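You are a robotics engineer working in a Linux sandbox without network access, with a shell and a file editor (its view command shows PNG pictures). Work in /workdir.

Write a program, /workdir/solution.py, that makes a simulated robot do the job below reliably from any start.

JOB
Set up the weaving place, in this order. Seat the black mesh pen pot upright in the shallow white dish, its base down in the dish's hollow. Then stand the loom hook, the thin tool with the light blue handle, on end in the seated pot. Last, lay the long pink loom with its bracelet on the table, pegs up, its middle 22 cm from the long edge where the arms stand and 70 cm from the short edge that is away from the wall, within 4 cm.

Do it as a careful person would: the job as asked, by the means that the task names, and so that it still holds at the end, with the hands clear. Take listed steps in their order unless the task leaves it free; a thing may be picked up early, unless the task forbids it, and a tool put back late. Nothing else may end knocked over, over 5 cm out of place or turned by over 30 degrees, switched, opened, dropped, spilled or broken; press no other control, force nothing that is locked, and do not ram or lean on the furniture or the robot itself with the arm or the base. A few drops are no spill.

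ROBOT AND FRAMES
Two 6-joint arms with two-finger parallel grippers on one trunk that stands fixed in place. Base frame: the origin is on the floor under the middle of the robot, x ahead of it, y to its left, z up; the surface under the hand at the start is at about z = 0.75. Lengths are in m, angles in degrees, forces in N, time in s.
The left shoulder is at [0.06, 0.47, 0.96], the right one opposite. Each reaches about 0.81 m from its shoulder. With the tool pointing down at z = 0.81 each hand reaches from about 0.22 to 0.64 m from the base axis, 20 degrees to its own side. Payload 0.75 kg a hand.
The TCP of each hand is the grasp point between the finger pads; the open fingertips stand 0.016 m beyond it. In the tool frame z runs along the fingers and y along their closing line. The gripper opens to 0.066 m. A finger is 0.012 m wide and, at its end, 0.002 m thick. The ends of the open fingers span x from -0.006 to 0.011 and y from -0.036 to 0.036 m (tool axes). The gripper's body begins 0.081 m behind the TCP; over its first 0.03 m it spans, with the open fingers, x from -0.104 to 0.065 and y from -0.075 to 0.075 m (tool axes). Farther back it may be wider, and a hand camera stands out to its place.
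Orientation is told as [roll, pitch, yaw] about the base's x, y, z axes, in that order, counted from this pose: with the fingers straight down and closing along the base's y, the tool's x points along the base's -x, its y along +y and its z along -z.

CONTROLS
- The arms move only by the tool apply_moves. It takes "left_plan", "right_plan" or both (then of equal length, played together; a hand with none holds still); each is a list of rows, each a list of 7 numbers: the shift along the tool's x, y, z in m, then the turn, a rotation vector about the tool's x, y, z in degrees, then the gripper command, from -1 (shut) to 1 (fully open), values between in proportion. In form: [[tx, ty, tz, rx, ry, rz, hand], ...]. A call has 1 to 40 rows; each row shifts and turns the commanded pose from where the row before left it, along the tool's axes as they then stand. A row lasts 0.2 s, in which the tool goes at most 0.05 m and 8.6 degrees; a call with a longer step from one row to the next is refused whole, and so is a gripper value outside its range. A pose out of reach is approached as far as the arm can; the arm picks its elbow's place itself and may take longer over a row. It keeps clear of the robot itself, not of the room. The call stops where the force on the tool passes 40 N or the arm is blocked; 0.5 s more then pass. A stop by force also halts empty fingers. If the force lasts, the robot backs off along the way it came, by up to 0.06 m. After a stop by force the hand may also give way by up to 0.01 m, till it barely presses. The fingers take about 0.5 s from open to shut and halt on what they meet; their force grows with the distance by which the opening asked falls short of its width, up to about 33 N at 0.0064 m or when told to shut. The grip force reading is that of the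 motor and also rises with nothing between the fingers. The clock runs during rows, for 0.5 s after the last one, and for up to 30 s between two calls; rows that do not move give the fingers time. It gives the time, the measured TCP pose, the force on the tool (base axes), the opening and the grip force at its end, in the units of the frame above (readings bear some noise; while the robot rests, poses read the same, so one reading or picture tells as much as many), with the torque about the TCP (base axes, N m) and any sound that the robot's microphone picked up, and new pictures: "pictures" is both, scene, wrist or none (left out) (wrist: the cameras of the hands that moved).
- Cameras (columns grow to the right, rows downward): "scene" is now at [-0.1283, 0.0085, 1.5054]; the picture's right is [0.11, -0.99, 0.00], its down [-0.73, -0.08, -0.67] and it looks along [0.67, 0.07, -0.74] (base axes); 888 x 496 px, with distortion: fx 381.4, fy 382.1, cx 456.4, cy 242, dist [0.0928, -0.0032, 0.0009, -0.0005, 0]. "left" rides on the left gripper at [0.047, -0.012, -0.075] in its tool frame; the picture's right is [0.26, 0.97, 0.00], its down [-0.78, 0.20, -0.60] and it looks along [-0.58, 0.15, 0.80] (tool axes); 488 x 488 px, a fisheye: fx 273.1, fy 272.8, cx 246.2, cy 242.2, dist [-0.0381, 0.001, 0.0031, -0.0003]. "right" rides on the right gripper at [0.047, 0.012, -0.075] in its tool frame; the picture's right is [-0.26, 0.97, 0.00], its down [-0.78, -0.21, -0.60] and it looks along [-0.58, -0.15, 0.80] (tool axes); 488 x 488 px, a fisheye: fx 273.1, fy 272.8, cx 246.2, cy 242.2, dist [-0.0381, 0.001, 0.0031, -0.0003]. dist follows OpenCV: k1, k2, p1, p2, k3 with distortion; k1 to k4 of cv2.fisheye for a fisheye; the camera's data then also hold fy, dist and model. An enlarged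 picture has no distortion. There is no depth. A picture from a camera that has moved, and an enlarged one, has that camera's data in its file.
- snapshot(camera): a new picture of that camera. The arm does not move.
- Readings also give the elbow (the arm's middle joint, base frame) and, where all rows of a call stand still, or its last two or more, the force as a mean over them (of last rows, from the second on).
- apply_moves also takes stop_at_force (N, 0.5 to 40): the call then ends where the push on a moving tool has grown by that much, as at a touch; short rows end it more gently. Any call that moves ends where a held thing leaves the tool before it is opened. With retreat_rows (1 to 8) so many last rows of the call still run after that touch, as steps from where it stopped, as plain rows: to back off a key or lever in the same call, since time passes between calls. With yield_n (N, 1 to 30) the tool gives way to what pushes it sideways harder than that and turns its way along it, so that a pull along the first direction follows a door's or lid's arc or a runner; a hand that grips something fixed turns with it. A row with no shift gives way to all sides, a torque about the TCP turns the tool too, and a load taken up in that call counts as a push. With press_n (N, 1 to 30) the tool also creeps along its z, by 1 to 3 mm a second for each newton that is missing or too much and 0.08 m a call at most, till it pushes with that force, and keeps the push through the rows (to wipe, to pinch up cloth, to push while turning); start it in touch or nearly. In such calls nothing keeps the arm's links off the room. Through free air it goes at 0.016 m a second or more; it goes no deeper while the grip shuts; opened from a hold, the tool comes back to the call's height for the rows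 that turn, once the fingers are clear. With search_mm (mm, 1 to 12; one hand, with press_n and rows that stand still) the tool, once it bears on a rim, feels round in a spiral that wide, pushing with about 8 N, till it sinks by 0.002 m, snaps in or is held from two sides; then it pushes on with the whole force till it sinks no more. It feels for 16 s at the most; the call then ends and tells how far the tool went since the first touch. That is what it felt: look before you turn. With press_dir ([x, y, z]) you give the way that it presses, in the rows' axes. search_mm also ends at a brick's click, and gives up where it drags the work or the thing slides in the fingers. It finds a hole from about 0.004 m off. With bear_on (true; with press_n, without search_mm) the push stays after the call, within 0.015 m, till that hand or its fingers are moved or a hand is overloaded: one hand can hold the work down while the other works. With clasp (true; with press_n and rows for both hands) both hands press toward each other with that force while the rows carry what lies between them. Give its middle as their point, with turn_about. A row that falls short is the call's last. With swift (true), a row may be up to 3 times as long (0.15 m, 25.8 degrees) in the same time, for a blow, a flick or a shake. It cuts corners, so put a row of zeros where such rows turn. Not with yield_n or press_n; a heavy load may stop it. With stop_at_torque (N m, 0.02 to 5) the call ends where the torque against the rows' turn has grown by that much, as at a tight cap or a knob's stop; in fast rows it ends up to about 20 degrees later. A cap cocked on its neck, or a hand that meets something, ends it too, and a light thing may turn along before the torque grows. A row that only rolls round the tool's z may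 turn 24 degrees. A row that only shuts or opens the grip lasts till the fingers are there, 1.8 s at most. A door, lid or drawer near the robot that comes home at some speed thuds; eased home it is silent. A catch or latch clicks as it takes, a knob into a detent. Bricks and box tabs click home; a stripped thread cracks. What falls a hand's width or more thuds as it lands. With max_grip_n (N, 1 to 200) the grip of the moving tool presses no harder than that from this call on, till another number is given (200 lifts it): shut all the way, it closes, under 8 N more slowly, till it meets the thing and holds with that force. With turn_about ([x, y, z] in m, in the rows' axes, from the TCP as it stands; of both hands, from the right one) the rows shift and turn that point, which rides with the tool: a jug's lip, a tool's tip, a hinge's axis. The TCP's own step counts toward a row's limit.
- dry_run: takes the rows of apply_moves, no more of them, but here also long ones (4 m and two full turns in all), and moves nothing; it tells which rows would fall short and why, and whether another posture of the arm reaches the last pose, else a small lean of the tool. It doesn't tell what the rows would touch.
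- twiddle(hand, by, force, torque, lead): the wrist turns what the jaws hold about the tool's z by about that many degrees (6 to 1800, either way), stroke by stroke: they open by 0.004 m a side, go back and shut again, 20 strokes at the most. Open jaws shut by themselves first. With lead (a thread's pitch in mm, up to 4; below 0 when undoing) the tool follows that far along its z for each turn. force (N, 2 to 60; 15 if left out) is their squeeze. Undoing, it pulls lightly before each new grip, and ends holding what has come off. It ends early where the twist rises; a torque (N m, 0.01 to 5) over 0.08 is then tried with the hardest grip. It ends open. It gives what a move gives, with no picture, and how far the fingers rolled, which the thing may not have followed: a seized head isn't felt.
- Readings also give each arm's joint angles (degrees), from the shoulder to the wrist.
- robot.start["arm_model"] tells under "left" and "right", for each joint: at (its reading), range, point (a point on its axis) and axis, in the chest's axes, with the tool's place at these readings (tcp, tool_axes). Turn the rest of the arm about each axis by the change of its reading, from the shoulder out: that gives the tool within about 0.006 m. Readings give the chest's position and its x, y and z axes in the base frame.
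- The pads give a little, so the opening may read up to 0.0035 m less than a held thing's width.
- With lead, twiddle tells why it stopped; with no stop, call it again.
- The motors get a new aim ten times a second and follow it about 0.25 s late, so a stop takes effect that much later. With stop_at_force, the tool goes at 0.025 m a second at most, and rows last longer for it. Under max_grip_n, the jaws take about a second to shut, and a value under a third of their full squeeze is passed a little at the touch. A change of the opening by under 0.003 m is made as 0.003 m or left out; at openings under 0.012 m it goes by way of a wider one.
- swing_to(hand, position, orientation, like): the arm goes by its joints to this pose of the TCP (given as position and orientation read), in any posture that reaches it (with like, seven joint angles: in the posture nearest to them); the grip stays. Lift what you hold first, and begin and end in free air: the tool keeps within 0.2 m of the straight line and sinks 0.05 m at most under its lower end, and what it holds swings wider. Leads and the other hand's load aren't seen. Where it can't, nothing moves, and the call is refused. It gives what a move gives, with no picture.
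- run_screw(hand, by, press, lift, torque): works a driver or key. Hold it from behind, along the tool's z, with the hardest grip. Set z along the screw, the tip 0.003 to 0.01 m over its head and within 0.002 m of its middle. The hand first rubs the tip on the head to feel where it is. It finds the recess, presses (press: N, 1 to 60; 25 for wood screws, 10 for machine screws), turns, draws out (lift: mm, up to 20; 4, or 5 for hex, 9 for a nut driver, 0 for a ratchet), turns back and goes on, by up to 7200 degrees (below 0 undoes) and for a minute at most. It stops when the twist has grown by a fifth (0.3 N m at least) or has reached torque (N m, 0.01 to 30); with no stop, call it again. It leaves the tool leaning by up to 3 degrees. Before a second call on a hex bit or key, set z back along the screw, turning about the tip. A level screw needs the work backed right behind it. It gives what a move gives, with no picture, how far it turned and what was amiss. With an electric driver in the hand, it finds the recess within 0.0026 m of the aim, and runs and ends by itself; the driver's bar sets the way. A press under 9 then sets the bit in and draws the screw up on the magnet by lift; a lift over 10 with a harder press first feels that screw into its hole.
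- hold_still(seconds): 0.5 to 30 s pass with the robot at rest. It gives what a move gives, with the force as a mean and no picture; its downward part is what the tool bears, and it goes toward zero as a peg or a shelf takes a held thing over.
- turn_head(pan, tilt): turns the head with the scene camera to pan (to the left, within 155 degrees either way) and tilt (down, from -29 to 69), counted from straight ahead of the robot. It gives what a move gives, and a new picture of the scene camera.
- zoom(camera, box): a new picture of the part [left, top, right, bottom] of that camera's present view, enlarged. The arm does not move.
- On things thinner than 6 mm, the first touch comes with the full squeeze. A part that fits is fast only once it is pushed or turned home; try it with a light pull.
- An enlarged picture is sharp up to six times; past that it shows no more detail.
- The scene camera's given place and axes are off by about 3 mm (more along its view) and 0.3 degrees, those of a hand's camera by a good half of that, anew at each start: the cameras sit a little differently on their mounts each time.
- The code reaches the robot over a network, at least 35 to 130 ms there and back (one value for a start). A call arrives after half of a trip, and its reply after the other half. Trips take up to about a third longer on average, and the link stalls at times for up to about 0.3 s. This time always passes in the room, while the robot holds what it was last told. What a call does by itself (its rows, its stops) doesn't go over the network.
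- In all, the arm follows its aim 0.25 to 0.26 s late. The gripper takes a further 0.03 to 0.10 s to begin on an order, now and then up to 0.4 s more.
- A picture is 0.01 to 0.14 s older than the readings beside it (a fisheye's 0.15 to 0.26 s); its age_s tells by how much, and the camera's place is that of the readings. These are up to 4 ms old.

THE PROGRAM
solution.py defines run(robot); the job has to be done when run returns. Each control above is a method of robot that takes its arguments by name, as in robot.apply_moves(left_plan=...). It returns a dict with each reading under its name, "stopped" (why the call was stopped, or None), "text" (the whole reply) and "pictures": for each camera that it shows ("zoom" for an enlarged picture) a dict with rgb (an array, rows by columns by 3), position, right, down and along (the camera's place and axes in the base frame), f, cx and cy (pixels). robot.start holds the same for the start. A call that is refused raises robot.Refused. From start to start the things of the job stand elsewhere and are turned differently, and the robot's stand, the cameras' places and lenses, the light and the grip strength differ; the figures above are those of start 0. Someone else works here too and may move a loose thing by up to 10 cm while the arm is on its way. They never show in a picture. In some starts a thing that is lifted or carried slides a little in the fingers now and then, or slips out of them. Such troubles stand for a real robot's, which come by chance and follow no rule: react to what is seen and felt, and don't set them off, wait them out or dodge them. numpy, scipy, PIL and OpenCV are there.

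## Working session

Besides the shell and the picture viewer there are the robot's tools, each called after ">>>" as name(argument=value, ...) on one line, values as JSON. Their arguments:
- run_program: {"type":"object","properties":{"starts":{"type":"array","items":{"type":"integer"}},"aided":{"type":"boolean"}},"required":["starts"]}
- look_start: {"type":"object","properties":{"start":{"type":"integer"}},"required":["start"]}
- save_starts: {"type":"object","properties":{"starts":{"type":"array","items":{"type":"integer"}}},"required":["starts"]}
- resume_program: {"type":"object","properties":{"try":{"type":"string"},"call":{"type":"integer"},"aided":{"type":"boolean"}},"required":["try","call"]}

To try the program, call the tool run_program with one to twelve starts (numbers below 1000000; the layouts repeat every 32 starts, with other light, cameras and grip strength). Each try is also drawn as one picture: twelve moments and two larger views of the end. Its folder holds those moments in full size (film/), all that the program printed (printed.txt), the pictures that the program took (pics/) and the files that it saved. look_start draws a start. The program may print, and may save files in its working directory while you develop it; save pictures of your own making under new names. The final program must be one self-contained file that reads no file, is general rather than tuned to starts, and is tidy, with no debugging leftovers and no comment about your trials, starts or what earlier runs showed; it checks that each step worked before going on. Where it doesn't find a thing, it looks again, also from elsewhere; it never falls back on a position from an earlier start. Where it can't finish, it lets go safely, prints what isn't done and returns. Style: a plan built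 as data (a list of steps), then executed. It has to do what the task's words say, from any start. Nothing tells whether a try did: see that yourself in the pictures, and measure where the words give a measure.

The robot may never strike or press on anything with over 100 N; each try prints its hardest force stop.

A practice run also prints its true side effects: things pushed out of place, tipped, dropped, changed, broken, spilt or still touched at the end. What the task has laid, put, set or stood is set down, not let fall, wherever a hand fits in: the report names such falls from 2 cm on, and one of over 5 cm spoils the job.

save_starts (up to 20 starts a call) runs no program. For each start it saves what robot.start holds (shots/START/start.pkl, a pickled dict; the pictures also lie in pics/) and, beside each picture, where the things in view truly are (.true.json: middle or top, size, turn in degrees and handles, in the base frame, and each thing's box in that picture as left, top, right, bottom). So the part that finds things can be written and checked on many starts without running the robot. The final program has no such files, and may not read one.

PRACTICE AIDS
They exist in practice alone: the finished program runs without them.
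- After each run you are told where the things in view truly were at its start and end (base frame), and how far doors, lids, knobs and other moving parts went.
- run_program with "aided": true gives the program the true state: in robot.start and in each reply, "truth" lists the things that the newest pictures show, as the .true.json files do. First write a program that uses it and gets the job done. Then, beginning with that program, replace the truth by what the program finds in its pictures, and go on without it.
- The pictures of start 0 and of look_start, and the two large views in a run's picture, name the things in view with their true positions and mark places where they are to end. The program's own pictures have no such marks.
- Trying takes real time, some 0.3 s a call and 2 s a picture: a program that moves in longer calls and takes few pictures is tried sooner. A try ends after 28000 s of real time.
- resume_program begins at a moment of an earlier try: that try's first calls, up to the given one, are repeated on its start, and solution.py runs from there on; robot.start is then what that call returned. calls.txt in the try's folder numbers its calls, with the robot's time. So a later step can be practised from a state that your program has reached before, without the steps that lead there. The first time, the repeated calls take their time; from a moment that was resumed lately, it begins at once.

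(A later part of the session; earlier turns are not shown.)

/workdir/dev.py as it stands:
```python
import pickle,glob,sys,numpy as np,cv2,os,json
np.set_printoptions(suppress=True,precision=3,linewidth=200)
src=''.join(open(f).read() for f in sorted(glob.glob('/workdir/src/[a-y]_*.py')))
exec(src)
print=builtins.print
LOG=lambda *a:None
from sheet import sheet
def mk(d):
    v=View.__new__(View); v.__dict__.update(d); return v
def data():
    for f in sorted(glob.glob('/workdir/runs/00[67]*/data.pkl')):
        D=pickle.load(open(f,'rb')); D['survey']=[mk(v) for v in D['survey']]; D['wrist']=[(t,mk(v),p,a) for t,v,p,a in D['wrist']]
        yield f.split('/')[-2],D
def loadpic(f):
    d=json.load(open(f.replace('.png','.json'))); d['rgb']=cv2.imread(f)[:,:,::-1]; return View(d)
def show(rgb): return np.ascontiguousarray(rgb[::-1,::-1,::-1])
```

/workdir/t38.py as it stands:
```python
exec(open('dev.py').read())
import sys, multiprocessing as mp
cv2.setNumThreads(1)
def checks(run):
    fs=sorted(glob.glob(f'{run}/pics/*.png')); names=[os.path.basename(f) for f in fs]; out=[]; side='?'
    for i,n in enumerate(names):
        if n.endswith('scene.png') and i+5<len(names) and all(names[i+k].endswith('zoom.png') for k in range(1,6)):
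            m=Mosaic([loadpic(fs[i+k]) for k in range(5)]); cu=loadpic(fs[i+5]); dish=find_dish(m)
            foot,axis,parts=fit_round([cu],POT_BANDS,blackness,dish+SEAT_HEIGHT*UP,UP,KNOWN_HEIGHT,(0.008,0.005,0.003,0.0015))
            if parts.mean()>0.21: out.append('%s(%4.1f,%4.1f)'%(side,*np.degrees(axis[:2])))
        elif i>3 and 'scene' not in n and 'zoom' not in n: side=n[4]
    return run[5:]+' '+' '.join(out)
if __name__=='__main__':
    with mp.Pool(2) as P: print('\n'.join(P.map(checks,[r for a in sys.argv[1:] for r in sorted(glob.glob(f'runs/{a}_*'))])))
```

>>> run_program(starts=[500,501,502,503,504,505,506,507,508,509,510,511])

```text
start 500: the program ran to its end; ended at 202 s after 144 calls; force stops 0; side effects: none; picture: runs/037_start500/film.png
truly, at the start (base frame, m): pen pot middle [0.509, -0.003, 0.799], turned -90.0 degrees; dish top [0.31, 0.025, 0.758], turned -90.0 degrees; loom hook middle [0.29, -0.352, 0.756], turned -90.0 degrees; pot top [0.509, -0.003, 0.754], turned -90.0 degrees; pink peg loom middle [0.32, -0.118, 0.765], turned -27.0 degrees; craft table top [0.53, -0.19, 0.75], turned -90.0 degrees; loom band middle [0.371, -0.256, 0.764], turned -101.0 degrees; loom band middle [0.357, -0.25, 0.761], turned -86.0 degrees; starburst bracelet middle [0.32, -0.12, 0.774], turned -27.0 degrees; loom band middle [0.432, -0.204, 0.766], turned -71.0 degrees; loom band middle [0.364, -0.25, 0.761], turned -93.0 degrees; loom band middle [0.363, -0.26, 0.761], turned -88.0 degrees; loom band middle [0.387, -0.211, 0.756], turned -82.0 degrees; loom band middle [0.396, -0.246, 0.757], turned -81.0 degrees; loom band middle [0.394, -0.25, 0.758], turned -80.0 degrees; loom band middle [0.391, -0.223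, 0.753], turned -80.0 degrees
truly, at the end (base frame, m): pen pot middle [0.31, 0.025, 0.814], turned -84.0 degrees; dish top [0.31, 0.025, 0.758], turned -90.0 degrees; loom hook middle [0.306, 0.027, 0.828], turned -43.0 degrees; pot top [0.312, 0.028, 0.769], turned -84.0 degrees; pink peg loom middle [0.468, -0.044, 0.765], turned -39.0 degrees; craft table top [0.53, -0.19, 0.75], turned -90.0 degrees; pencil middle [0.28, -0.53, 0.753], turned 180.0 degrees; felt dauber middle [0.415, -0.49, 0.782], turned -90.0 degrees; bead bowl middle [0.335, 0.36, 0.773], turned -90.0 degrees; clay pendant middle [0.338, -0.524, 0.753], turned -30.0 degrees; bead scale middle [0.4, 0.535, 0.759], turned 90.0 degrees; blue lid middle [0.485, 0.385, 0.813], turned -90.0 degrees; clay pendant middle [0.32, -0.604, 0.753], turned -130.0 degrees; gel pot lid middle [0.325, -0.675, 0.775], turned 90.0 degrees; tub of blue beads middle [0.485, 0.385, 0.783], turned -90.0 degrees; red lid middle [0.49, 0.3, 0.813], turned -90.0 degrees
truly, parts that move: ink pad lid turns from 0 (shut) to 180 (open) degrees: 180 at the start, 180 to 180 on the way, 180 at the end; count key slides from 0 (shut) to 2 (open) mm: -0 at the start, -0 to -0 on the way, -0 at the end; bead box lid turns from 0 (shut) to 186 (open) degrees: 186 at the start, 186 to 186 on the way, 186 at the end; clear key slides from 0 (shut) to 2 (open) mm: -0 at the start, -0 to -0 on the way, -0 at the end
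Going to seat the pen pot in the dish.
Trouble: the pot is no longer where it was
Going to seat the pen pot in the dish.
Going to stand the loom hook in the pot.
Going to lay the loom in its place.

start 501: the program ran to its end; ended at 175 s after 125 calls; force stops 0; side effects: none; picture: runs/037_start501/film.png
truly, at the start (base frame, m): pen pot middle [0.54, 0.018, 0.799], turned -51.0 degrees; dish top [0.31, 0.025, 0.758], turned -90.0 degrees; loom hook middle [0.311, -0.393, 0.756], turned -94.0 degrees; pot top [0.54, 0.018, 0.754], turned -51.0 degrees; pink peg loom middle [0.32, -0.118, 0.765], turned -27.0 degrees; craft table top [0.53, -0.19, 0.75], turned -90.0 degrees; count key middle [0.384, 0.148, 0.78], slid to -0.0 (shut 0.0, open 0.002); clear key middle [0.386, 0.18, 0.78], slid to -0.0 (shut 0.0, open 0.002); bead dish middle [0.31, 0.025, 0.762], turned -90.0 degrees; band counter middle [0.37, 0.16, 0.764], turned 90.0 degrees; rubber band middle [0.304, 0.102, 0.751]; rubber band middle [0.304, 0.124, 0.751]; rubber band middle [0.275, 0.102, 0.751]; rubber band middle [0.303, 0.145, 0.751]; rubber band middle [0.278, 0.124, 0.751]; rubber band middle [0.276, 0.147, 0.751]
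truly, at the end (base frame, m): pen pot middle [0.311, 0.025, 0.814], turned -71.0 degrees; dish top [0.31, 0.025, 0.758], turned -90.0 degrees; loom hook middle [0.307, 0.03, 0.828], turned -42.0 degrees; pot top [0.31, 0.024, 0.769], turned -71.0 degrees; pink peg loom middle [0.469, -0.034, 0.765], turned -35.0 degrees; craft table top [0.53, -0.19, 0.75], turned -90.0 degrees; pencil middle [0.28, -0.53, 0.753], turned 180.0 degrees; felt dauber middle [0.415, -0.49, 0.782], turned -90.0 degrees; clay pendant middle [0.338, -0.524, 0.753], turned -30.0 degrees; bead bowl middle [0.335, 0.36, 0.773], turned -90.0 degrees; bead scale middle [0.4, 0.535, 0.759], turned 90.0 degrees; blue lid middle [0.485, 0.385, 0.813], turned -90.0 degrees; clay pendant middle [0.32, -0.604, 0.753], turned -130.0 degrees; gel pot lid middle [0.325, -0.675, 0.775], turned 90.0 degrees; tub of blue beads middle [0.485, 0.385, 0.783], turned -90.0 degrees; pot of glazing gel middle [0.325, -0.675, 0.763], turned 90.0 degrees
truly, parts that move: count key slides from 0 (shut) to 2 (open) mm: -0 at the start, -0 to -0 on the way, -0 at the end; clear key slides from 0 (shut) to 2 (open) mm: -0 at the start, -0 to -0 on the way, -0 at the end; ink pad lid turns from 0 (shut) to 180 (open) degrees: 180 at the start, 180 to 180 on the way, 180 at the end; press lever turns from 0 (shut) to 62 (open) degrees: -0 at the start, -0 to -0 on the way, -0 at the end
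Going to seat the pen pot in the dish.
Going to stand the loom hook in the pot.
Going to lay the loom in its place.

start 502: the program ran to its end; ended at 207 s after 146 calls; force stops 0; side effects: none; picture: runs/037_start502/film.png
truly, at the start (base frame, m): pen pot middle [0.502, 0.088, 0.799], turned 119.0 degrees; dish top [0.31, 0.025, 0.758], turned -90.0 degrees; loom hook middle [0.29, -0.352, 0.756], turned -90.0 degrees; pot top [0.502, 0.088, 0.754], turned 119.0 degrees; pink peg loom middle [0.32, -0.118, 0.765], turned -27.0 degrees; craft table top [0.53, -0.19, 0.75], turned -90.0 degrees; count key middle [0.384, 0.148, 0.78], slid to -0.0 (shut 0.0, open 0.002); clear key middle [0.386, 0.18, 0.78], slid to -0.0 (shut 0.0, open 0.002); band counter middle [0.37, 0.16, 0.764], turned 90.0 degrees; bead dish middle [0.31, 0.025, 0.762], turned -90.0 degrees; rubber band middle [0.304, 0.102, 0.751]; rubber band middle [0.304, 0.124, 0.751]; rubber band middle [0.275, 0.102, 0.751]; rubber band middle [0.303, 0.145, 0.751]; rubber band middle [0.278, 0.124, 0.751]; rubber band middle [0.276, 0.147, 0.751]
truly, at the end (base frame, m): pen pot middle [0.31, 0.025, 0.814], turned 106.0 degrees; dish top [0.31, 0.025, 0.758], turned -90.0 degrees; loom hook middle [0.304, 0.026, 0.828], turned -35.0 degrees; pot top [0.311, 0.026, 0.769], turned 106.0 degrees; pink peg loom middle [0.469, -0.038, 0.765], turned -35.0 degrees; craft table top [0.53, -0.19, 0.75], turned -90.0 degrees; pencil middle [0.28, -0.53, 0.753], turned 180.0 degrees; felt dauber middle [0.415, -0.49, 0.782], turned -90.0 degrees; clay pendant middle [0.338, -0.524, 0.753], turned -30.0 degrees; bead bowl middle [0.335, 0.36, 0.773], turned -90.0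 degrees; bead scale middle [0.4, 0.535, 0.759], turned 90.0 degrees; blue lid middle [0.485, 0.385, 0.813], turned -90.0 degrees; clay pendant middle [0.32, -0.604, 0.753], turned -130.0 degrees; gel pot lid middle [0.325, -0.675, 0.775], turned 90.0 degrees; tub of blue beads middle [0.485, 0.385, 0.783], turned -90.0 degrees; red lid middle [0.49, 0.3, 0.813], turned -90.0 degrees
truly, parts that move: count key slides from 0 (shut) to 2 (open) mm: -0 at the start, -0 to -0 on the way, -0 at the end; clear key slides from 0 (shut) to 2 (open) mm: -0 at the start, -0 to -0 on the way, -0 at the end; ink pad lid turns from 0 (shut) to 180 (open) degrees: 180 at the start, 180 to 180 on the way, 180 at the end
Going to seat the pen pot in the dish.
Trouble: the pot is no longer where it was
Going to seat the pen pot in the dish.
Going to stand the loom hook in the pot.
Going to lay the loom in its place.

start 503: the program ran to its end; ended at 185 s after 127 calls; force stops 0; side effects: none; picture: runs/037_start503/film.png
truly, at the start (base frame, m): pen pot middle [0.482, 0.058, 0.799], turned -88.0 degrees; dish top [0.31, 0.025, 0.758], turned -90.0 degrees; loom hook middle [0.29, -0.352, 0.756], turned -90.0 degrees; pot top [0.482, 0.058, 0.754], turned -88.0 degrees; pink peg loom middle [0.32, -0.118, 0.765], turned -27.0 degrees; craft table top [0.53, -0.19, 0.75], turned -90.0 degrees; starburst bracelet middle [0.32, -0.12, 0.774], turned -27.0 degrees; loom band middle [0.364, -0.25, 0.761], turned -93.0 degrees; loom band middle [0.363, -0.26, 0.761], turned -88.0 degrees; bead dish middle [0.31, 0.025, 0.762], turned -90.0 degrees; loom band middle [0.396, -0.246, 0.757], turned -81.0 degrees; count key middle [0.384, 0.148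, 0.78], slid to -0.0 (shut 0.0, open 0.002); rubber band middle [0.275, 0.102, 0.751]; rubber band middle [0.304, 0.102, 0.751]; loom band middle [0.367, -0.285, 0.753], turned -80.0 degrees; rubber band middle [0.278, 0.124, 0.751]
truly, at the end (base frame, m): pen pot middle [0.311, 0.025, 0.814], turned -105.0 degrees; dish top [0.311, 0.025, 0.758], turned -90.0 degrees; loom hook middle [0.306, 0.022, 0.827], turned 23.0 degrees; pot top [0.313, 0.026, 0.769], turned -105.0 degrees; pink peg loom middle [0.469, -0.037, 0.765], turned -40.0 degrees; craft table top [0.53, -0.19, 0.75], turned -90.0 degrees; pencil middle [0.28, -0.53, 0.753], turned 180.0 degrees; felt dauber middle [0.415, -0.49, 0.782], turned -90.0 degrees; clay pendant middle [0.338, -0.524, 0.753], turned -30.0 degrees; bead bowl middle [0.335, 0.36, 0.773], turned -90.0 degrees; bead scale middle [0.4, 0.535, 0.759], turned 90.0 degrees; blue lid middle [0.485, 0.385, 0.813], turned -90.0 degrees; clay pendant middle [0.32, -0.604, 0.753], turned -130.0 degrees; gel pot lid middle [0.325, -0.675, 0.775], turned 90.0 degrees; tub of blue beads middle [0.485, 0.385, 0.783], turned -90.0 degrees; red lid middle [0.49, 0.3, 0.813], turned -90.0 degrees
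truly, parts that move: count key slides from 0 (shut) to 2 (open) mm: -0 at the start, -0 to -0 on the way, -0 at the end; clear key slides from 0 (shut) to 2 (open) mm: -0 at the start, -0 to -0 on the way, -0 at the end; ink pad lid turns from 0 (shut) to 180 (open) degrees: 180 at the start, 180 to 180 on the way, 180 at the end; press lever turns from 0 (shut) to 62 (open) degrees: -0 at the start, -0 to -0 on the way, -0 at the end
Going to seat the pen pot in the dish.
Going to stand the loom hook in the pot.
Going to lay the loom in its place.

start 504: the program ran to its end; ended at 187 s after 125 calls; force stops 0; side effects: none; picture: runs/037_start504/film.png
truly, at the start (base frame, m): pen pot middle [0.579, 0.035, 0.799], turned -61.0 degrees; dish top [0.36, 0.025, 0.758], turned -90.0 degrees; loom hook middle [0.361, -0.377, 0.756], turned 92.0 degrees; pot top [0.579, 0.035, 0.754], turned -61.0 degrees; pink peg loom middle [0.37, -0.118, 0.765], turned -27.0 degrees; craft table top [0.58, -0.19, 0.75], turned -90.0 degrees; loom band middle [0.417, -0.285, 0.753], turned -80.0 degrees; loom band middle [0.425, -0.292, 0.754], turned -81.0 degrees; starburst bracelet middle [0.37, -0.12, 0.774], turned -27.0 degrees; loom band middle [0.463, -0.278, 0.753], turned -81.0 degrees; clear bead box middle [0.475, -0.295, 0.76], turned -80.0 degrees; bead scale middle [0.45, 0.535, 0.759], turned 90.0 degrees; bead scale tare button middle [0.536, 0.59, 0.769], slid to -0.0 (shut 0.0, open 0.002); bead box lid middle [0.614, -0.27, 0.759], turned to 186.0 degrees (shut 0.0, open 186.0); felt dauber middle [0.465, -0.49, 0.782], turned -90.0 degrees; bead dish middle [0.36, 0.025, 0.762], turned -90.0 degrees
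truly, at the end (base frame, m): pen pot middle [0.36, 0.025, 0.814], turned -74.0 degrees; dish top [0.36, 0.025, 0.758], turned -90.0 degrees; loom hook middle [0.36, 0.03, 0.828], turned -56.0 degrees; pot top [0.36, 0.025, 0.769], turned -74.0 degrees; pink peg loom middle [0.517, -0.031, 0.765], turned -34.0 degrees; craft table top [0.58, -0.19, 0.75], turned -90.0 degrees; pencil middle [0.33, -0.53, 0.753], turned 180.0 degrees; clay pendant middle [0.388, -0.524, 0.753], turned -30.0 degrees; bead bowl middle [0.385, 0.36, 0.773], turned -90.0 degrees; felt dauber middle [0.465, -0.49, 0.782], turned -90.0 degrees; clay pendant middle [0.37, -0.604, 0.753], turned -130.0 degrees; bead scale middle [0.45, 0.535, 0.759], turned 90.0 degrees; blue lid middle [0.535, 0.385, 0.813], turned -90.0 degrees; gel pot lid middle [0.375, -0.675, 0.775], turned 90.0 degrees; pot of glazing gel middle [0.375, -0.675, 0.763], turned 90.0 degrees; tub of blue beads middle [0.535, 0.385, 0.783], turned -90.0 degrees
truly, parts that move: bead scale tare button slides from 0 (shut) to 2 (open) mm: -0 at the start, -0 to -0 on the way, -0 at the end; bead box lid turns from 0 (shut) to 186 (open) degrees: 186 at the start, 186 to 186 on the way, 186 at the end; count key slides from 0 (shut) to 2 (open) mm: -0 at the start, -0 to -0 on the way, -0 at the end; clear key slides from 0 (shut) to 2 (open) mm: -0 at the start, -0 to -0 on the way, -0 at the end; ink pad lid turns from 0 (shut) to 180 (open) degrees: 180 at the start, 180 to 180 on the way, 180 at the end
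Going to seat the pen pot in the dish.
Going to stand the loom hook in the pot.
Going to lay the loom in its place.

start 505: the program ran to its end; ended at 176 s after 124 calls; force stops 0; side effects: none; picture: runs/037_start505/film.png
truly, at the start (base frame, m): pen pot middle [0.656, 0.089, 0.799], turned 170.0 degrees; dish top [0.41, 0.025, 0.758], turned -90.0 degrees; loom hook middle [0.39, -0.352, 0.756], turned -90.0 degrees; pot top [0.656, 0.089, 0.754], turned 170.0 degrees; pink peg loom middle [0.42, -0.118, 0.765], turned -27.0 degrees; craft table top [0.63, -0.19, 0.75], turned -90.0 degrees; rubber band middle [0.376, 0.147, 0.751]; rubber band middle [0.378, 0.124, 0.751]; rubber band middle [0.375, 0.102, 0.751]; rubber band middle [0.378, 0.171, 0.751]; rubber band middle [0.375, 0.194, 0.751]; rubber band middle [0.404, 0.124, 0.751]; rubber band middle [0.404, 0.102, 0.751]; rubber band middle [0.377, 0.217, 0.751]; count key middle [0.484, 0.148, 0.78], slid to -0.0 (shut 0.0, open 0.002); clear key middle [0.486, 0.18, 0.78], slid to -0.0 (shut 0.0, open 0.002)
truly, at the end (base frame, m): pen pot middle [0.41, 0.025, 0.814], turned 147.0 degrees; dish top [0.411, 0.025, 0.758], turned -90.0 degrees; loom hook middle [0.407, 0.029, 0.827], turned -66.0 degrees; pot top [0.411, 0.025, 0.769], turned 147.0 degrees; pink peg loom middle [0.566, -0.038, 0.765], turned -43.0 degrees; craft table top [0.63, -0.19, 0.75], turned -90.0 degrees; pencil middle [0.38, -0.53, 0.753], turned 180.0 degrees; bead bowl middle [0.435, 0.36, 0.773], turned -90.0 degrees; clay pendant middle [0.438, -0.525, 0.753], turned -30.0 degrees; clay pendant middle [0.42, -0.604, 0.753], turned -130.0 degrees; felt dauber middle [0.515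, -0.49, 0.782], turned -90.0 degrees; bead scale middle [0.5, 0.535, 0.759], turned 90.0 degrees; gel pot lid middle [0.425, -0.675, 0.775], turned 90.0 degrees; pot of glazing gel middle [0.425, -0.675, 0.763], turned 90.0 degrees; blue lid middle [0.585, 0.385, 0.813], turned -90.0 degrees; rubber band middle [0.377, 0.217, 0.751]
truly, parts that move: count key slides from 0 (shut) to 2 (open) mm: -0 at the start, -0 to -0 on the way, -0 at the end; clear key slides from 0 (shut) to 2 (open) mm: -0 at the start, -0 to -0 on the way, -0 at the end; ink pad lid turns from 0 (shut) to 180 (open) degrees: 180 at the start, 180 to 180 on the way, 180 at the end
Going to seat the pen pot in the dish.
Going to stand the loom hook in the pot.
Going to lay the loom in its place.

start 506: the program ran to its end; ended at 202 s after 146 calls; force stops 0; side effects: none; picture: runs/037_start506/film.png
truly, at the start (base frame, m): pen pot middle [0.594, -0.091, 0.799], turned -50.0 degrees; dish top [0.41, 0.025, 0.758], turned -90.0 degrees; loom hook middle [0.373, -0.368, 0.756], turned -96.0 degrees; pot top [0.594, -0.091, 0.754], turned -50.0 degrees; pink peg loom middle [0.42, -0.118, 0.765], turned -27.0 degrees; craft table top [0.63, -0.19, 0.75], turned -90.0 degrees; loom band middle [0.475, -0.292, 0.754], turned -81.0 degrees; loom band middle [0.467, -0.285, 0.753], turned -80.0 degrees; loom band middle [0.464, -0.25, 0.761], turned -93.0 degrees; clear bead box middle [0.525, -0.295, 0.76], turned -80.0 degrees; felt dauber middle [0.515, -0.49, 0.782], turned -90.0 degrees; loom band middle [0.487, -0.211, 0.756], turned -82.0 degrees; loom band middle [0.491, -0.215, 0.756], turned -80.0 degrees; bead dish middle [0.41, 0.025, 0.762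], turned -90.0 degrees; rubber band middle [0.375, 0.102, 0.751]; rubber band middle [0.378, 0.124, 0.751]
truly, at the end (base frame, m): pen pot middle [0.411, 0.025, 0.814], turned -34.0 degrees; dish top [0.411, 0.025, 0.758], turned -91.0 degrees; loom hook middle [0.411, 0.031, 0.828], turned -53.0 degrees; pot top [0.412, 0.027, 0.769], turned -34.0 degrees; pink peg loom middle [0.571, -0.045, 0.765], turned -43.0 degrees; craft table top [0.63, -0.19, 0.75], turned -90.0 degrees; pencil middle [0.38, -0.53, 0.753], turned 180.0 degrees; clay pendant middle [0.438, -0.524, 0.753], turned -30.0 degrees; bead bowl middle [0.435, 0.36, 0.773], turned -90.0 degrees; clay pendant middle [0.42, -0.604, 0.753], turned -130.0 degrees; felt dauber middle [0.515, -0.49, 0.782], turned -90.0 degrees; bead scale middle [0.5, 0.535, 0.759], turned 90.0 degrees; gel pot lid middle [0.425, -0.675, 0.775], turned 90.0 degrees; pot of glazing gel middle [0.425, -0.675, 0.763], turned 90.0 degrees; blue lid middle [0.585, 0.385, 0.813], turned -90.0 degrees; rubber band middle [0.377, 0.217, 0.751]
truly, parts that move: bead box lid turns from 0 (shut) to 186 (open) degrees: 186 at the start, 186 to 186 on the way, 186 at the end; ink pad lid turns from 0 (shut) to 180 (open) degrees: 180 at the start, 180 to 180 on the way, 180 at the end; count key slides from 0 (shut) to 2 (open) mm: -0 at the start, -0 to -0 on the way, -0 at the end; clear key slides from 0 (shut) to 2 (open) mm: -0 at the start, -0 to -0 on the way, -0 at the end
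Going to seat the pen pot in the dish.
Trouble: the pot is no longer where it was
Going to seat the pen pot in the dish.
Going to stand the loom hook in the pot.
Going to lay the loom in its place.

start 507: the program ran to its end; ended at 180 s after 126 calls; force stops 0; side effects: none; picture: runs/037_start507/film.png
truly, at the start (base frame, m): pen pot middle [0.561, 0.079, 0.799], turned -16.0 degrees; dish top [0.36, 0.025, 0.758], turned -90.0 degrees; loom hook middle [0.341, -0.355, 0.756], turned 66.0 degrees; pot top [0.561, 0.079, 0.754], turned -16.0 degrees; pink peg loom middle [0.37, -0.118, 0.765], turned -27.0 degrees; craft table top [0.58, -0.19, 0.75], turned -90.0 degrees; starburst bracelet middle [0.37, -0.12, 0.774], turned -27.0 degrees; clear bead box middle [0.475, -0.295, 0.76], turned -80.0 degrees; bead scale middle [0.45, 0.535, 0.759], turned 90.0 degrees; bead scale tare button middle [0.536, 0.59, 0.769], slid to -0.0 (shut 0.0, open 0.002); bead dish middle [0.36, 0.025, 0.762], turned -90.0 degrees; bead box lid middle [0.614, -0.27, 0.759], turned to 186.0 degrees (shut 0.0, open 186.0); felt dauber middle [0.465, -0.49, 0.782], turned -90.0 degrees; clay pendant middle [0.388, -0.524, 0.753], turned -30.0 degrees; dial middle [0.66, 0.59, 0.798], turned to 0.0 degrees (shut 0.0, open 355.0); pencil middle [0.33, -0.53, 0.753], turned 180.0 degrees
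truly, at the end (base frame, m): pen pot middle [0.36, 0.025, 0.814], turned -42.0 degrees; dish top [0.361, 0.025, 0.758], turned -90.0 degrees; loom hook middle [0.355, 0.029, 0.827], turned -41.0 degrees; pot top [0.362, 0.024, 0.769], turned -42.0 degrees; pink peg loom middle [0.516, -0.05, 0.765], turned -44.0 degrees; craft table top [0.58, -0.19, 0.75], turned -90.0 degrees; pencil middle [0.33, -0.53, 0.753], turned 180.0 degrees; clay pendant middle [0.388, -0.524, 0.753], turned -30.0 degrees; bead bowl middle [0.385, 0.36, 0.773], turned -90.0 degrees; felt dauber middle [0.465, -0.49, 0.782], turned -90.0 degrees; clay pendant middle [0.37, -0.604, 0.753], turned -130.0 degrees; bead scale middle [0.45, 0.535, 0.759], turned 90.0 degrees; gel pot lid middle [0.375, -0.675, 0.775], turned 90.0 degrees; blue lid middle [0.535, 0.385, 0.813], turned -90.0 degrees; pot of glazing gel middle [0.375, -0.675, 0.763], turned 90.0 degrees; tub of blue beads middle [0.535, 0.385, 0.783], turned -90.0 degrees
truly, parts that move: bead scale tare button slides from 0 (shut) to 2 (open) mm: -0 at the start, -0 to -0 on the way, -0 at the end; bead box lid turns from 0 (shut) to 186 (open) degrees: 186 at the start, 186 to 186 on the way, 186 at the end; dial turns from 0 (shut) to 355 (open) degrees: 0 at the start, 0 to 0 on the way, 0 at the end; count key slides from 0 (shut) to 2 (open) mm: -0 at the start, -0 to -0 on the way, -0 at the end; clear key slides from 0 (shut) to 2 (open) mm: -0 at the start, -0 to -0 on the way, -0 at the end; ink pad lid turns from 0 (shut) to 180 (open) degrees: 180 at the start, 180 to 180 on the way, 180 at the end
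Going to seat the pen pot in the dish.
Going to stand the loom hook in the pot.
Going to lay the loom in its place.

start 508: the program ran to its end; ended at 176 s after 125 calls; force stops 0; side effects: none; picture: runs/037_start508/film.png
truly, at the start (base frame, m): pen pot middle [0.474, 0.15, 0.799], turned 81.0 degrees; dish top [0.31, 0.025, 0.758], turned -90.0 degrees; loom hook middle [0.294, -0.355, 0.756], turned 90.0 degrees; pot top [0.474, 0.15, 0.754], turned 81.0 degrees; pink peg loom middle [0.32, -0.118, 0.765], turned -27.0 degrees; craft table top [0.53, -0.19, 0.75], turned -90.0 degrees; count key middle [0.384, 0.148, 0.78], slid to -0.0 (shut 0.0, open 0.002); clear key middle [0.386, 0.18, 0.78], slid to -0.0 (shut 0.0, open 0.002); band counter middle [0.37, 0.16, 0.764], turned 90.0 degrees; starburst bracelet middle [0.32, -0.12, 0.774], turned -27.0 degrees; rubber band middle [0.303, 0.145, 0.751]; rubber band middle [0.303, 0.169, 0.751]; rubber band middle [0.304, 0.124, 0.751]; rubber band middle [0.276, 0.147, 0.751]; rubber band middle [0.278, 0.171, 0.751]; rubber band middle [0.278, 0.124, 0.751]
truly, at the end (base frame, m): pen pot middle [0.31, 0.025, 0.814], turned 51.0 degrees; dish top [0.31, 0.025, 0.758], turned -90.0 degrees; loom hook middle [0.304, 0.028, 0.828], turned -37.0 degrees; pot top [0.311, 0.026, 0.769], turned 51.0 degrees; pink peg loom middle [0.467, -0.04, 0.765], turned -38.0 degrees; craft table top [0.53, -0.19, 0.75], turned -90.0 degrees; pencil middle [0.28, -0.53, 0.753], turned 180.0 degrees; felt dauber middle [0.415, -0.49, 0.782], turned -90.0 degrees; bead bowl middle [0.335, 0.36, 0.773], turned -90.0 degrees; clay pendant middle [0.338, -0.524, 0.753], turned -30.0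 degrees; blue lid middle [0.485, 0.385, 0.813], turned -90.0 degrees; bead scale middle [0.4, 0.535, 0.759], turned 90.0 degrees; clay pendant middle [0.32, -0.604, 0.753], turned -130.0 degrees; gel pot lid middle [0.325, -0.675, 0.775], turned 90.0 degrees; tub of blue beads middle [0.485, 0.385, 0.783], turned -90.0 degrees; red lid middle [0.49, 0.3, 0.813], turned -90.0 degrees
truly, parts that move: count key slides from 0 (shut) to 2 (open) mm: -0 at the start, -0 to -0 on the way, -0 at the end; clear key slides from 0 (shut) to 2 (open) mm: -0 at the start, -0 to -0 on the way, -0 at the end; press lever turns from 0 (shut) to 62 (open) degrees: -0 at the start, -0 to -0 on the way, -0 at the end
Going to seat the pen pot in the dish.
Going to stand the loom hook in the pot.
Going to lay the loom in its place.

start 509: the program ran to its end; ended at 202 s after 145 calls; force stops 0; side effects: none; picture: runs/037_start509/film.png
truly, at the start (base frame, m): pen pot middle [0.575, 0.002, 0.799], turned -147.0 degrees; dish top [0.36, 0.025, 0.758], turned -90.0 degrees; loom hook middle [0.34, -0.352, 0.756], turned -90.0 degrees; pot top [0.575, 0.002, 0.754], turned -147.0 degrees; pink peg loom middle [0.37, -0.118, 0.765], turned -27.0 degrees; craft table top [0.58, -0.19, 0.75], turned -90.0 degrees; count key middle [0.434, 0.148, 0.78], slid to -0.0 (shut 0.0, open 0.002); rubber band middle [0.325, 0.102, 0.751]; rubber band middle [0.328, 0.124, 0.751]; rubber band middle [0.354, 0.102, 0.751]; clear key middle [0.436, 0.18, 0.78], slid to -0.0 (shut 0.0, open 0.002); rubber band middle [0.354, 0.124, 0.751]; rubber band middle [0.326, 0.147, 0.751]; rubber band middle [0.353, 0.146, 0.751]; band counter middle [0.42, 0.16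, 0.764], turned 90.0 degrees; bead dish middle [0.36, 0.025, 0.762], turned -90.0 degrees
truly, at the end (base frame, m): pen pot middle [0.36, 0.025, 0.814], turned -168.0 degrees; dish top [0.36, 0.025, 0.758], turned -90.0 degrees; loom hook middle [0.357, 0.03, 0.827], turned -43.0 degrees; pot top [0.362, 0.025, 0.769], turned -168.0 degrees; pink peg loom middle [0.522, -0.043, 0.765], turned -39.0 degrees; craft table top [0.58, -0.19, 0.75], turned -90.0 degrees; pencil middle [0.33, -0.53, 0.753], turned 180.0 degrees; clay pendant middle [0.388, -0.524, 0.753], turned -30.0 degrees; bead bowl middle [0.385, 0.36, 0.773], turned -90.0 degrees; felt dauber middle [0.465, -0.49, 0.782], turned -90.0 degrees; clay pendant middle [0.37, -0.604, 0.753], turned -130.0 degrees; bead scale middle [0.45, 0.535, 0.759], turned 90.0 degrees; gel pot lid middle [0.375, -0.675, 0.775], turned 90.0 degrees; blue lid middle [0.535, 0.385, 0.813], turned -90.0 degrees; pot of glazing gel middle [0.375, -0.675, 0.763], turned 90.0 degrees; tub of blue beads middle [0.535, 0.385, 0.783], turned -90.0 degrees
truly, parts that move: count key slides from 0 (shut) to 2 (open) mm: -0 at the start, -0 to -0 on the way, -0 at the end; clear key slides from 0 (shut) to 2 (open) mm: -0 at the start, -0 to -0 on the way, -0 at the end; ink pad lid turns from 0 (shut) to 180 (open) degrees: 180 at the start, 180 to 180 on the way, 180 at the end
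Going to seat the pen pot in the dish.
Trouble: the pot is no longer where it was
Going to seat the pen pot in the dish.
Going to stand the loom hook in the pot.
Going to lay the loom in its place.

start 510: the program ran to its end; ended at 189 s after 127 calls; force stops 0; side effects: none; picture: runs/037_start510/film.png
truly, at the start (base frame, m): pen pot middle [0.595, 0.081, 0.799], turned -15.0 degrees; dish top [0.36, 0.025, 0.758], turned -90.0 degrees; loom hook middle [0.34, -0.352, 0.756], turned -90.0 degrees; pink peg loom middle [0.37, -0.118, 0.765], turned -27.0 degrees; craft table top [0.58, -0.19, 0.75], turned -90.0 degrees; starburst bracelet middle [0.37, -0.12, 0.774], turned -27.0 degrees; bead dish middle [0.36, 0.025, 0.762], turned -90.0 degrees; bead scale tare button middle [0.536, 0.59, 0.769], slid to -0.0 (shut 0.0, open 0.002); bead scale middle [0.45, 0.535, 0.759], turned 90.0 degrees; clear bead box middle [0.475, -0.295, 0.76], turned -80.0 degrees; rubber band middle [0.325, 0.102, 0.751]; rubber band middle [0.354, 0.102, 0.751]; dial middle [0.66, 0.59, 0.798], turned to 0.0 degrees (shut 0.0, open 355.0); rubber band middle [0.328, 0.124, 0.751]; rubber band middle [0.354, 0.124, 0.751]; kitchen timer middle [0.66, 0.59, 0.767], turned 90.0 degrees
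truly, at the end (base frame, m): pen pot middle [0.36, 0.025, 0.814], turned -35.0 degrees; dish top [0.36, 0.025, 0.758], turned -90.0 degrees; loom hook middle [0.359, 0.03, 0.828], turned -54.0 degrees; pot top [0.36, 0.025, 0.769], turned -35.0 degrees; pink peg loom middle [0.517, -0.038, 0.765], turned -35.0 degrees; craft table top [0.58, -0.19, 0.75], turned -90.0 degrees; pencil middle [0.33, -0.53, 0.753], turned 180.0 degrees; clay pendant middle [0.388, -0.524, 0.753], turned -30.0 degrees; bead bowl middle [0.385, 0.36, 0.773], turned -90.0 degrees; felt dauber middle [0.465, -0.49, 0.782], turned -90.0 degrees; clay pendant middle [0.37, -0.604, 0.753], turned -130.0 degrees; bead scale middle [0.45, 0.535, 0.759], turned 90.0 degrees; gel pot lid middle [0.375, -0.675, 0.775], turned 90.0 degrees; blue lid middle [0.535, 0.385, 0.813], turned -90.0 degrees; pot of glazing gel middle [0.375, -0.675, 0.763], turned 90.0 degrees; tub of blue beads middle [0.535, 0.385, 0.783], turned -90.0 degrees
truly, parts that move: bead scale tare button slides from 0 (shut) to 2 (open) mm: -0 at the start, -0 to -0 on the way, -0 at the end; dial turns from 0 (shut) to 355 (open) degrees: 0 at the start, 0 to 0 on the way, 0 at the end; count key slides from 0 (shut) to 2 (open) mm: -0 at the start, -0 to -0 on the way, -0 at the end; clear key slides from 0 (shut) to 2 (open) mm: -0 at the start, -0 to -0 on the way, -0 at the end; ink pad lid turns from 0 (shut) to 180 (open) degrees: 180 at the start, 180 to 180 on the way, 180 at the end
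Going to seat the pen pot in the dish.
Going to stand the loom hook in the pot.
Going to lay the loom in its place.

start 511: the program ran to its end; ended at 185 s after 127 calls; force stops 0; side effects: none; picture: runs/037_start511/film.png
truly, at the start (base frame, m): pen pot middle [0.54, 0.003, 0.799], turned 90.0 degrees; dish top [0.36, 0.025, 0.758], turned -90.0 degrees; loom hook middle [0.34, -0.352, 0.756], turned -90.0 degrees; pot top [0.54, 0.003, 0.754], turned 90.0 degrees; pink peg loom middle [0.37, -0.118, 0.765], turned -27.0 degrees; craft table top [0.58, -0.19, 0.75], turned -90.0 degrees; starburst bracelet middle [0.37, -0.12, 0.774], turned -27.0 degrees; letter bead middle [0.398, -0.215, 0.761], turned 116.0 degrees; letter bead middle [0.404, -0.211, 0.761], turned -65.0 degrees; letter bead middle [0.4, -0.223, 0.761], turned -83.0 degrees; letter bead middle [0.403, -0.23, 0.762], turned -88.0 degrees; letter bead middle [0.408, -0.218, 0.761], turned -2.0 degrees; letter bead middle [0.409, -0.224, 0.762], turned 0.0 degrees; letter bead middle [0.414, -0.21, 0.762], turned -169.0 degrees; letter bead middle [0.402, -0.238, 0.762], turned 97.0 degrees; letter bead middle [0.416, -0.218, 0.762], turned -61.0 degrees
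truly, at the end (base frame, m): pen pot middle [0.361, 0.024, 0.814], turned 69.0 degrees; dish top [0.361, 0.024, 0.758], turned -91.0 degrees; loom hook middle [0.356, 0.029, 0.827], turned -48.0 degrees; pot top [0.364, 0.024, 0.769], turned 69.0 degrees; pink peg loom middle [0.519, -0.045, 0.765], turned -39.0 degrees; craft table top [0.58, -0.19, 0.75], turned -90.0 degrees; pencil middle [0.33, -0.53, 0.753], turned 180.0 degrees; clay pendant middle [0.388, -0.524, 0.753], turned -30.0 degrees; bead bowl middle [0.385, 0.36, 0.773], turned -90.0 degrees; felt dauber middle [0.465, -0.49, 0.782], turned -90.0 degrees; clay pendant middle [0.37, -0.604, 0.753], turned -130.0 degrees; bead scale middle [0.45, 0.535, 0.759], turned 90.0 degrees; gel pot lid middle [0.375, -0.675, 0.775], turned 90.0 degrees; blue lid middle [0.535, 0.385, 0.813], turned -90.0 degrees; pot of glazing gel middle [0.375, -0.675, 0.763], turned 90.0 degrees; tub of blue beads middle [0.535, 0.385, 0.783], turned -90.0 degrees
truly, parts that move: count key slides from 0 (shut) to 2 (open) mm: -0 at the start, -0 to -0 on the way, -0 at the end; clear key slides from 0 (shut) to 2 (open) mm: -0 at the start, -0 to -0 on the way, -0 at the end; ink pad lid turns from 0 (shut) to 180 (open) degrees: 180 at the start, 180 to 180 on the way, 180 at the end
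Going to seat the pen pot in the dish.
Going to stand the loom hook in the pot.
Going to lay the loom in its place.
```

```bash
cd /workdir; cat t50.py; python t50.py runs/037_start5* 2>&1 | tail -3 || true; python t38.py 037 2>&1 | tail -14
```

```text
exec(open('dev.py').read())
import sys
rows=[]
for run in sys.argv[1:]:
    fs=sorted(glob.glob(f'runs/{run}/pics/*.png')); names=[os.path.basename(f) for f in fs]
    i=[k for k,n in enumerate(names) if n.endswith('scene.png')][-1]
    m=Mosaic([loadpic(fs[i+k]) for k in range(5)]); dish=find_dish(m)
    pts=grid((dish[0]-0.1,dish[0]+0.3,dish[1]-0.26,dish[1]+0.14),0.001,TABLE_Z+0.01)[::-1,::-1]
    a=m.colours(np.ascontiguousarray(pts))[0]
    z=loadpic(fs[-1]).rgb; z=cv2.resize(z,(int(z.shape[1]*400/z.shape[0]),400))[:,:400]
    z=np.pad(z,((0,0),(0,400-z.shape[1]),(0,0)))
    im=np.ascontiguousarray(np.vstack([a[:400,:400],z])[...,::-1]); cv2.putText(im,run,(5,20),0,0.6,(255,255,255),2); rows.append(im)
cv2.imwrite('v/a.png',np.hstack(rows))
    i=[k for k,n in enumerate(names) if n.endswith('scene.png')][-1]
      ~~~~~~~~~~~~~~~~~~~~~~~~~~~~~~~~~~~~~~~~~~~~~~~~~~~~~~~~~~^^^^
IndexError: list index out of range
037_start500 r(-1.7,-2.7) l(-3.6,-3.4) r(-2.5,-3.8)
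037_start501 l( 1.4, 0.8) l(-0.6, 1.6) r( 2.0, 1.6)
037_start502 l( 0.1,-1.4) l(-0.4,-2.5) r( 0.0,-2.4)
037_start503 l(-2.8,-1.0) l(-3.2,-0.0) r(-1.8,-0.2)
037_start504 l( 0.9, 0.6) l(-0.3, 0.1) r( 2.0, 0.6)
037_start505 l(-0.5, 0.1) l(-1.7,-0.6) r(-0.6,-0.0)
037_start506 r(-0.7,-3.0) l(-2.9,-2.2) r(-0.8,-0.9)
037_start507 l(-1.8, 1.3) l(-3.2, 1.0) r(-1.6, 2.6)
037_start508 l(-1.2,-0.7) l(-2.3,-1.8) r(-0.5,-1.5)
037_start509 l(-2.2, 1.1) l(-3.9,-0.3) r(-2.4, 1.2)
037_start510 l( 0.3, 0.6) l(-1.1,-0.3) r( 0.4, 0.4)
037_start511 l(-4.1, 0.5) l(-5.8, 0.9) r(-3.4, 0.3)
```

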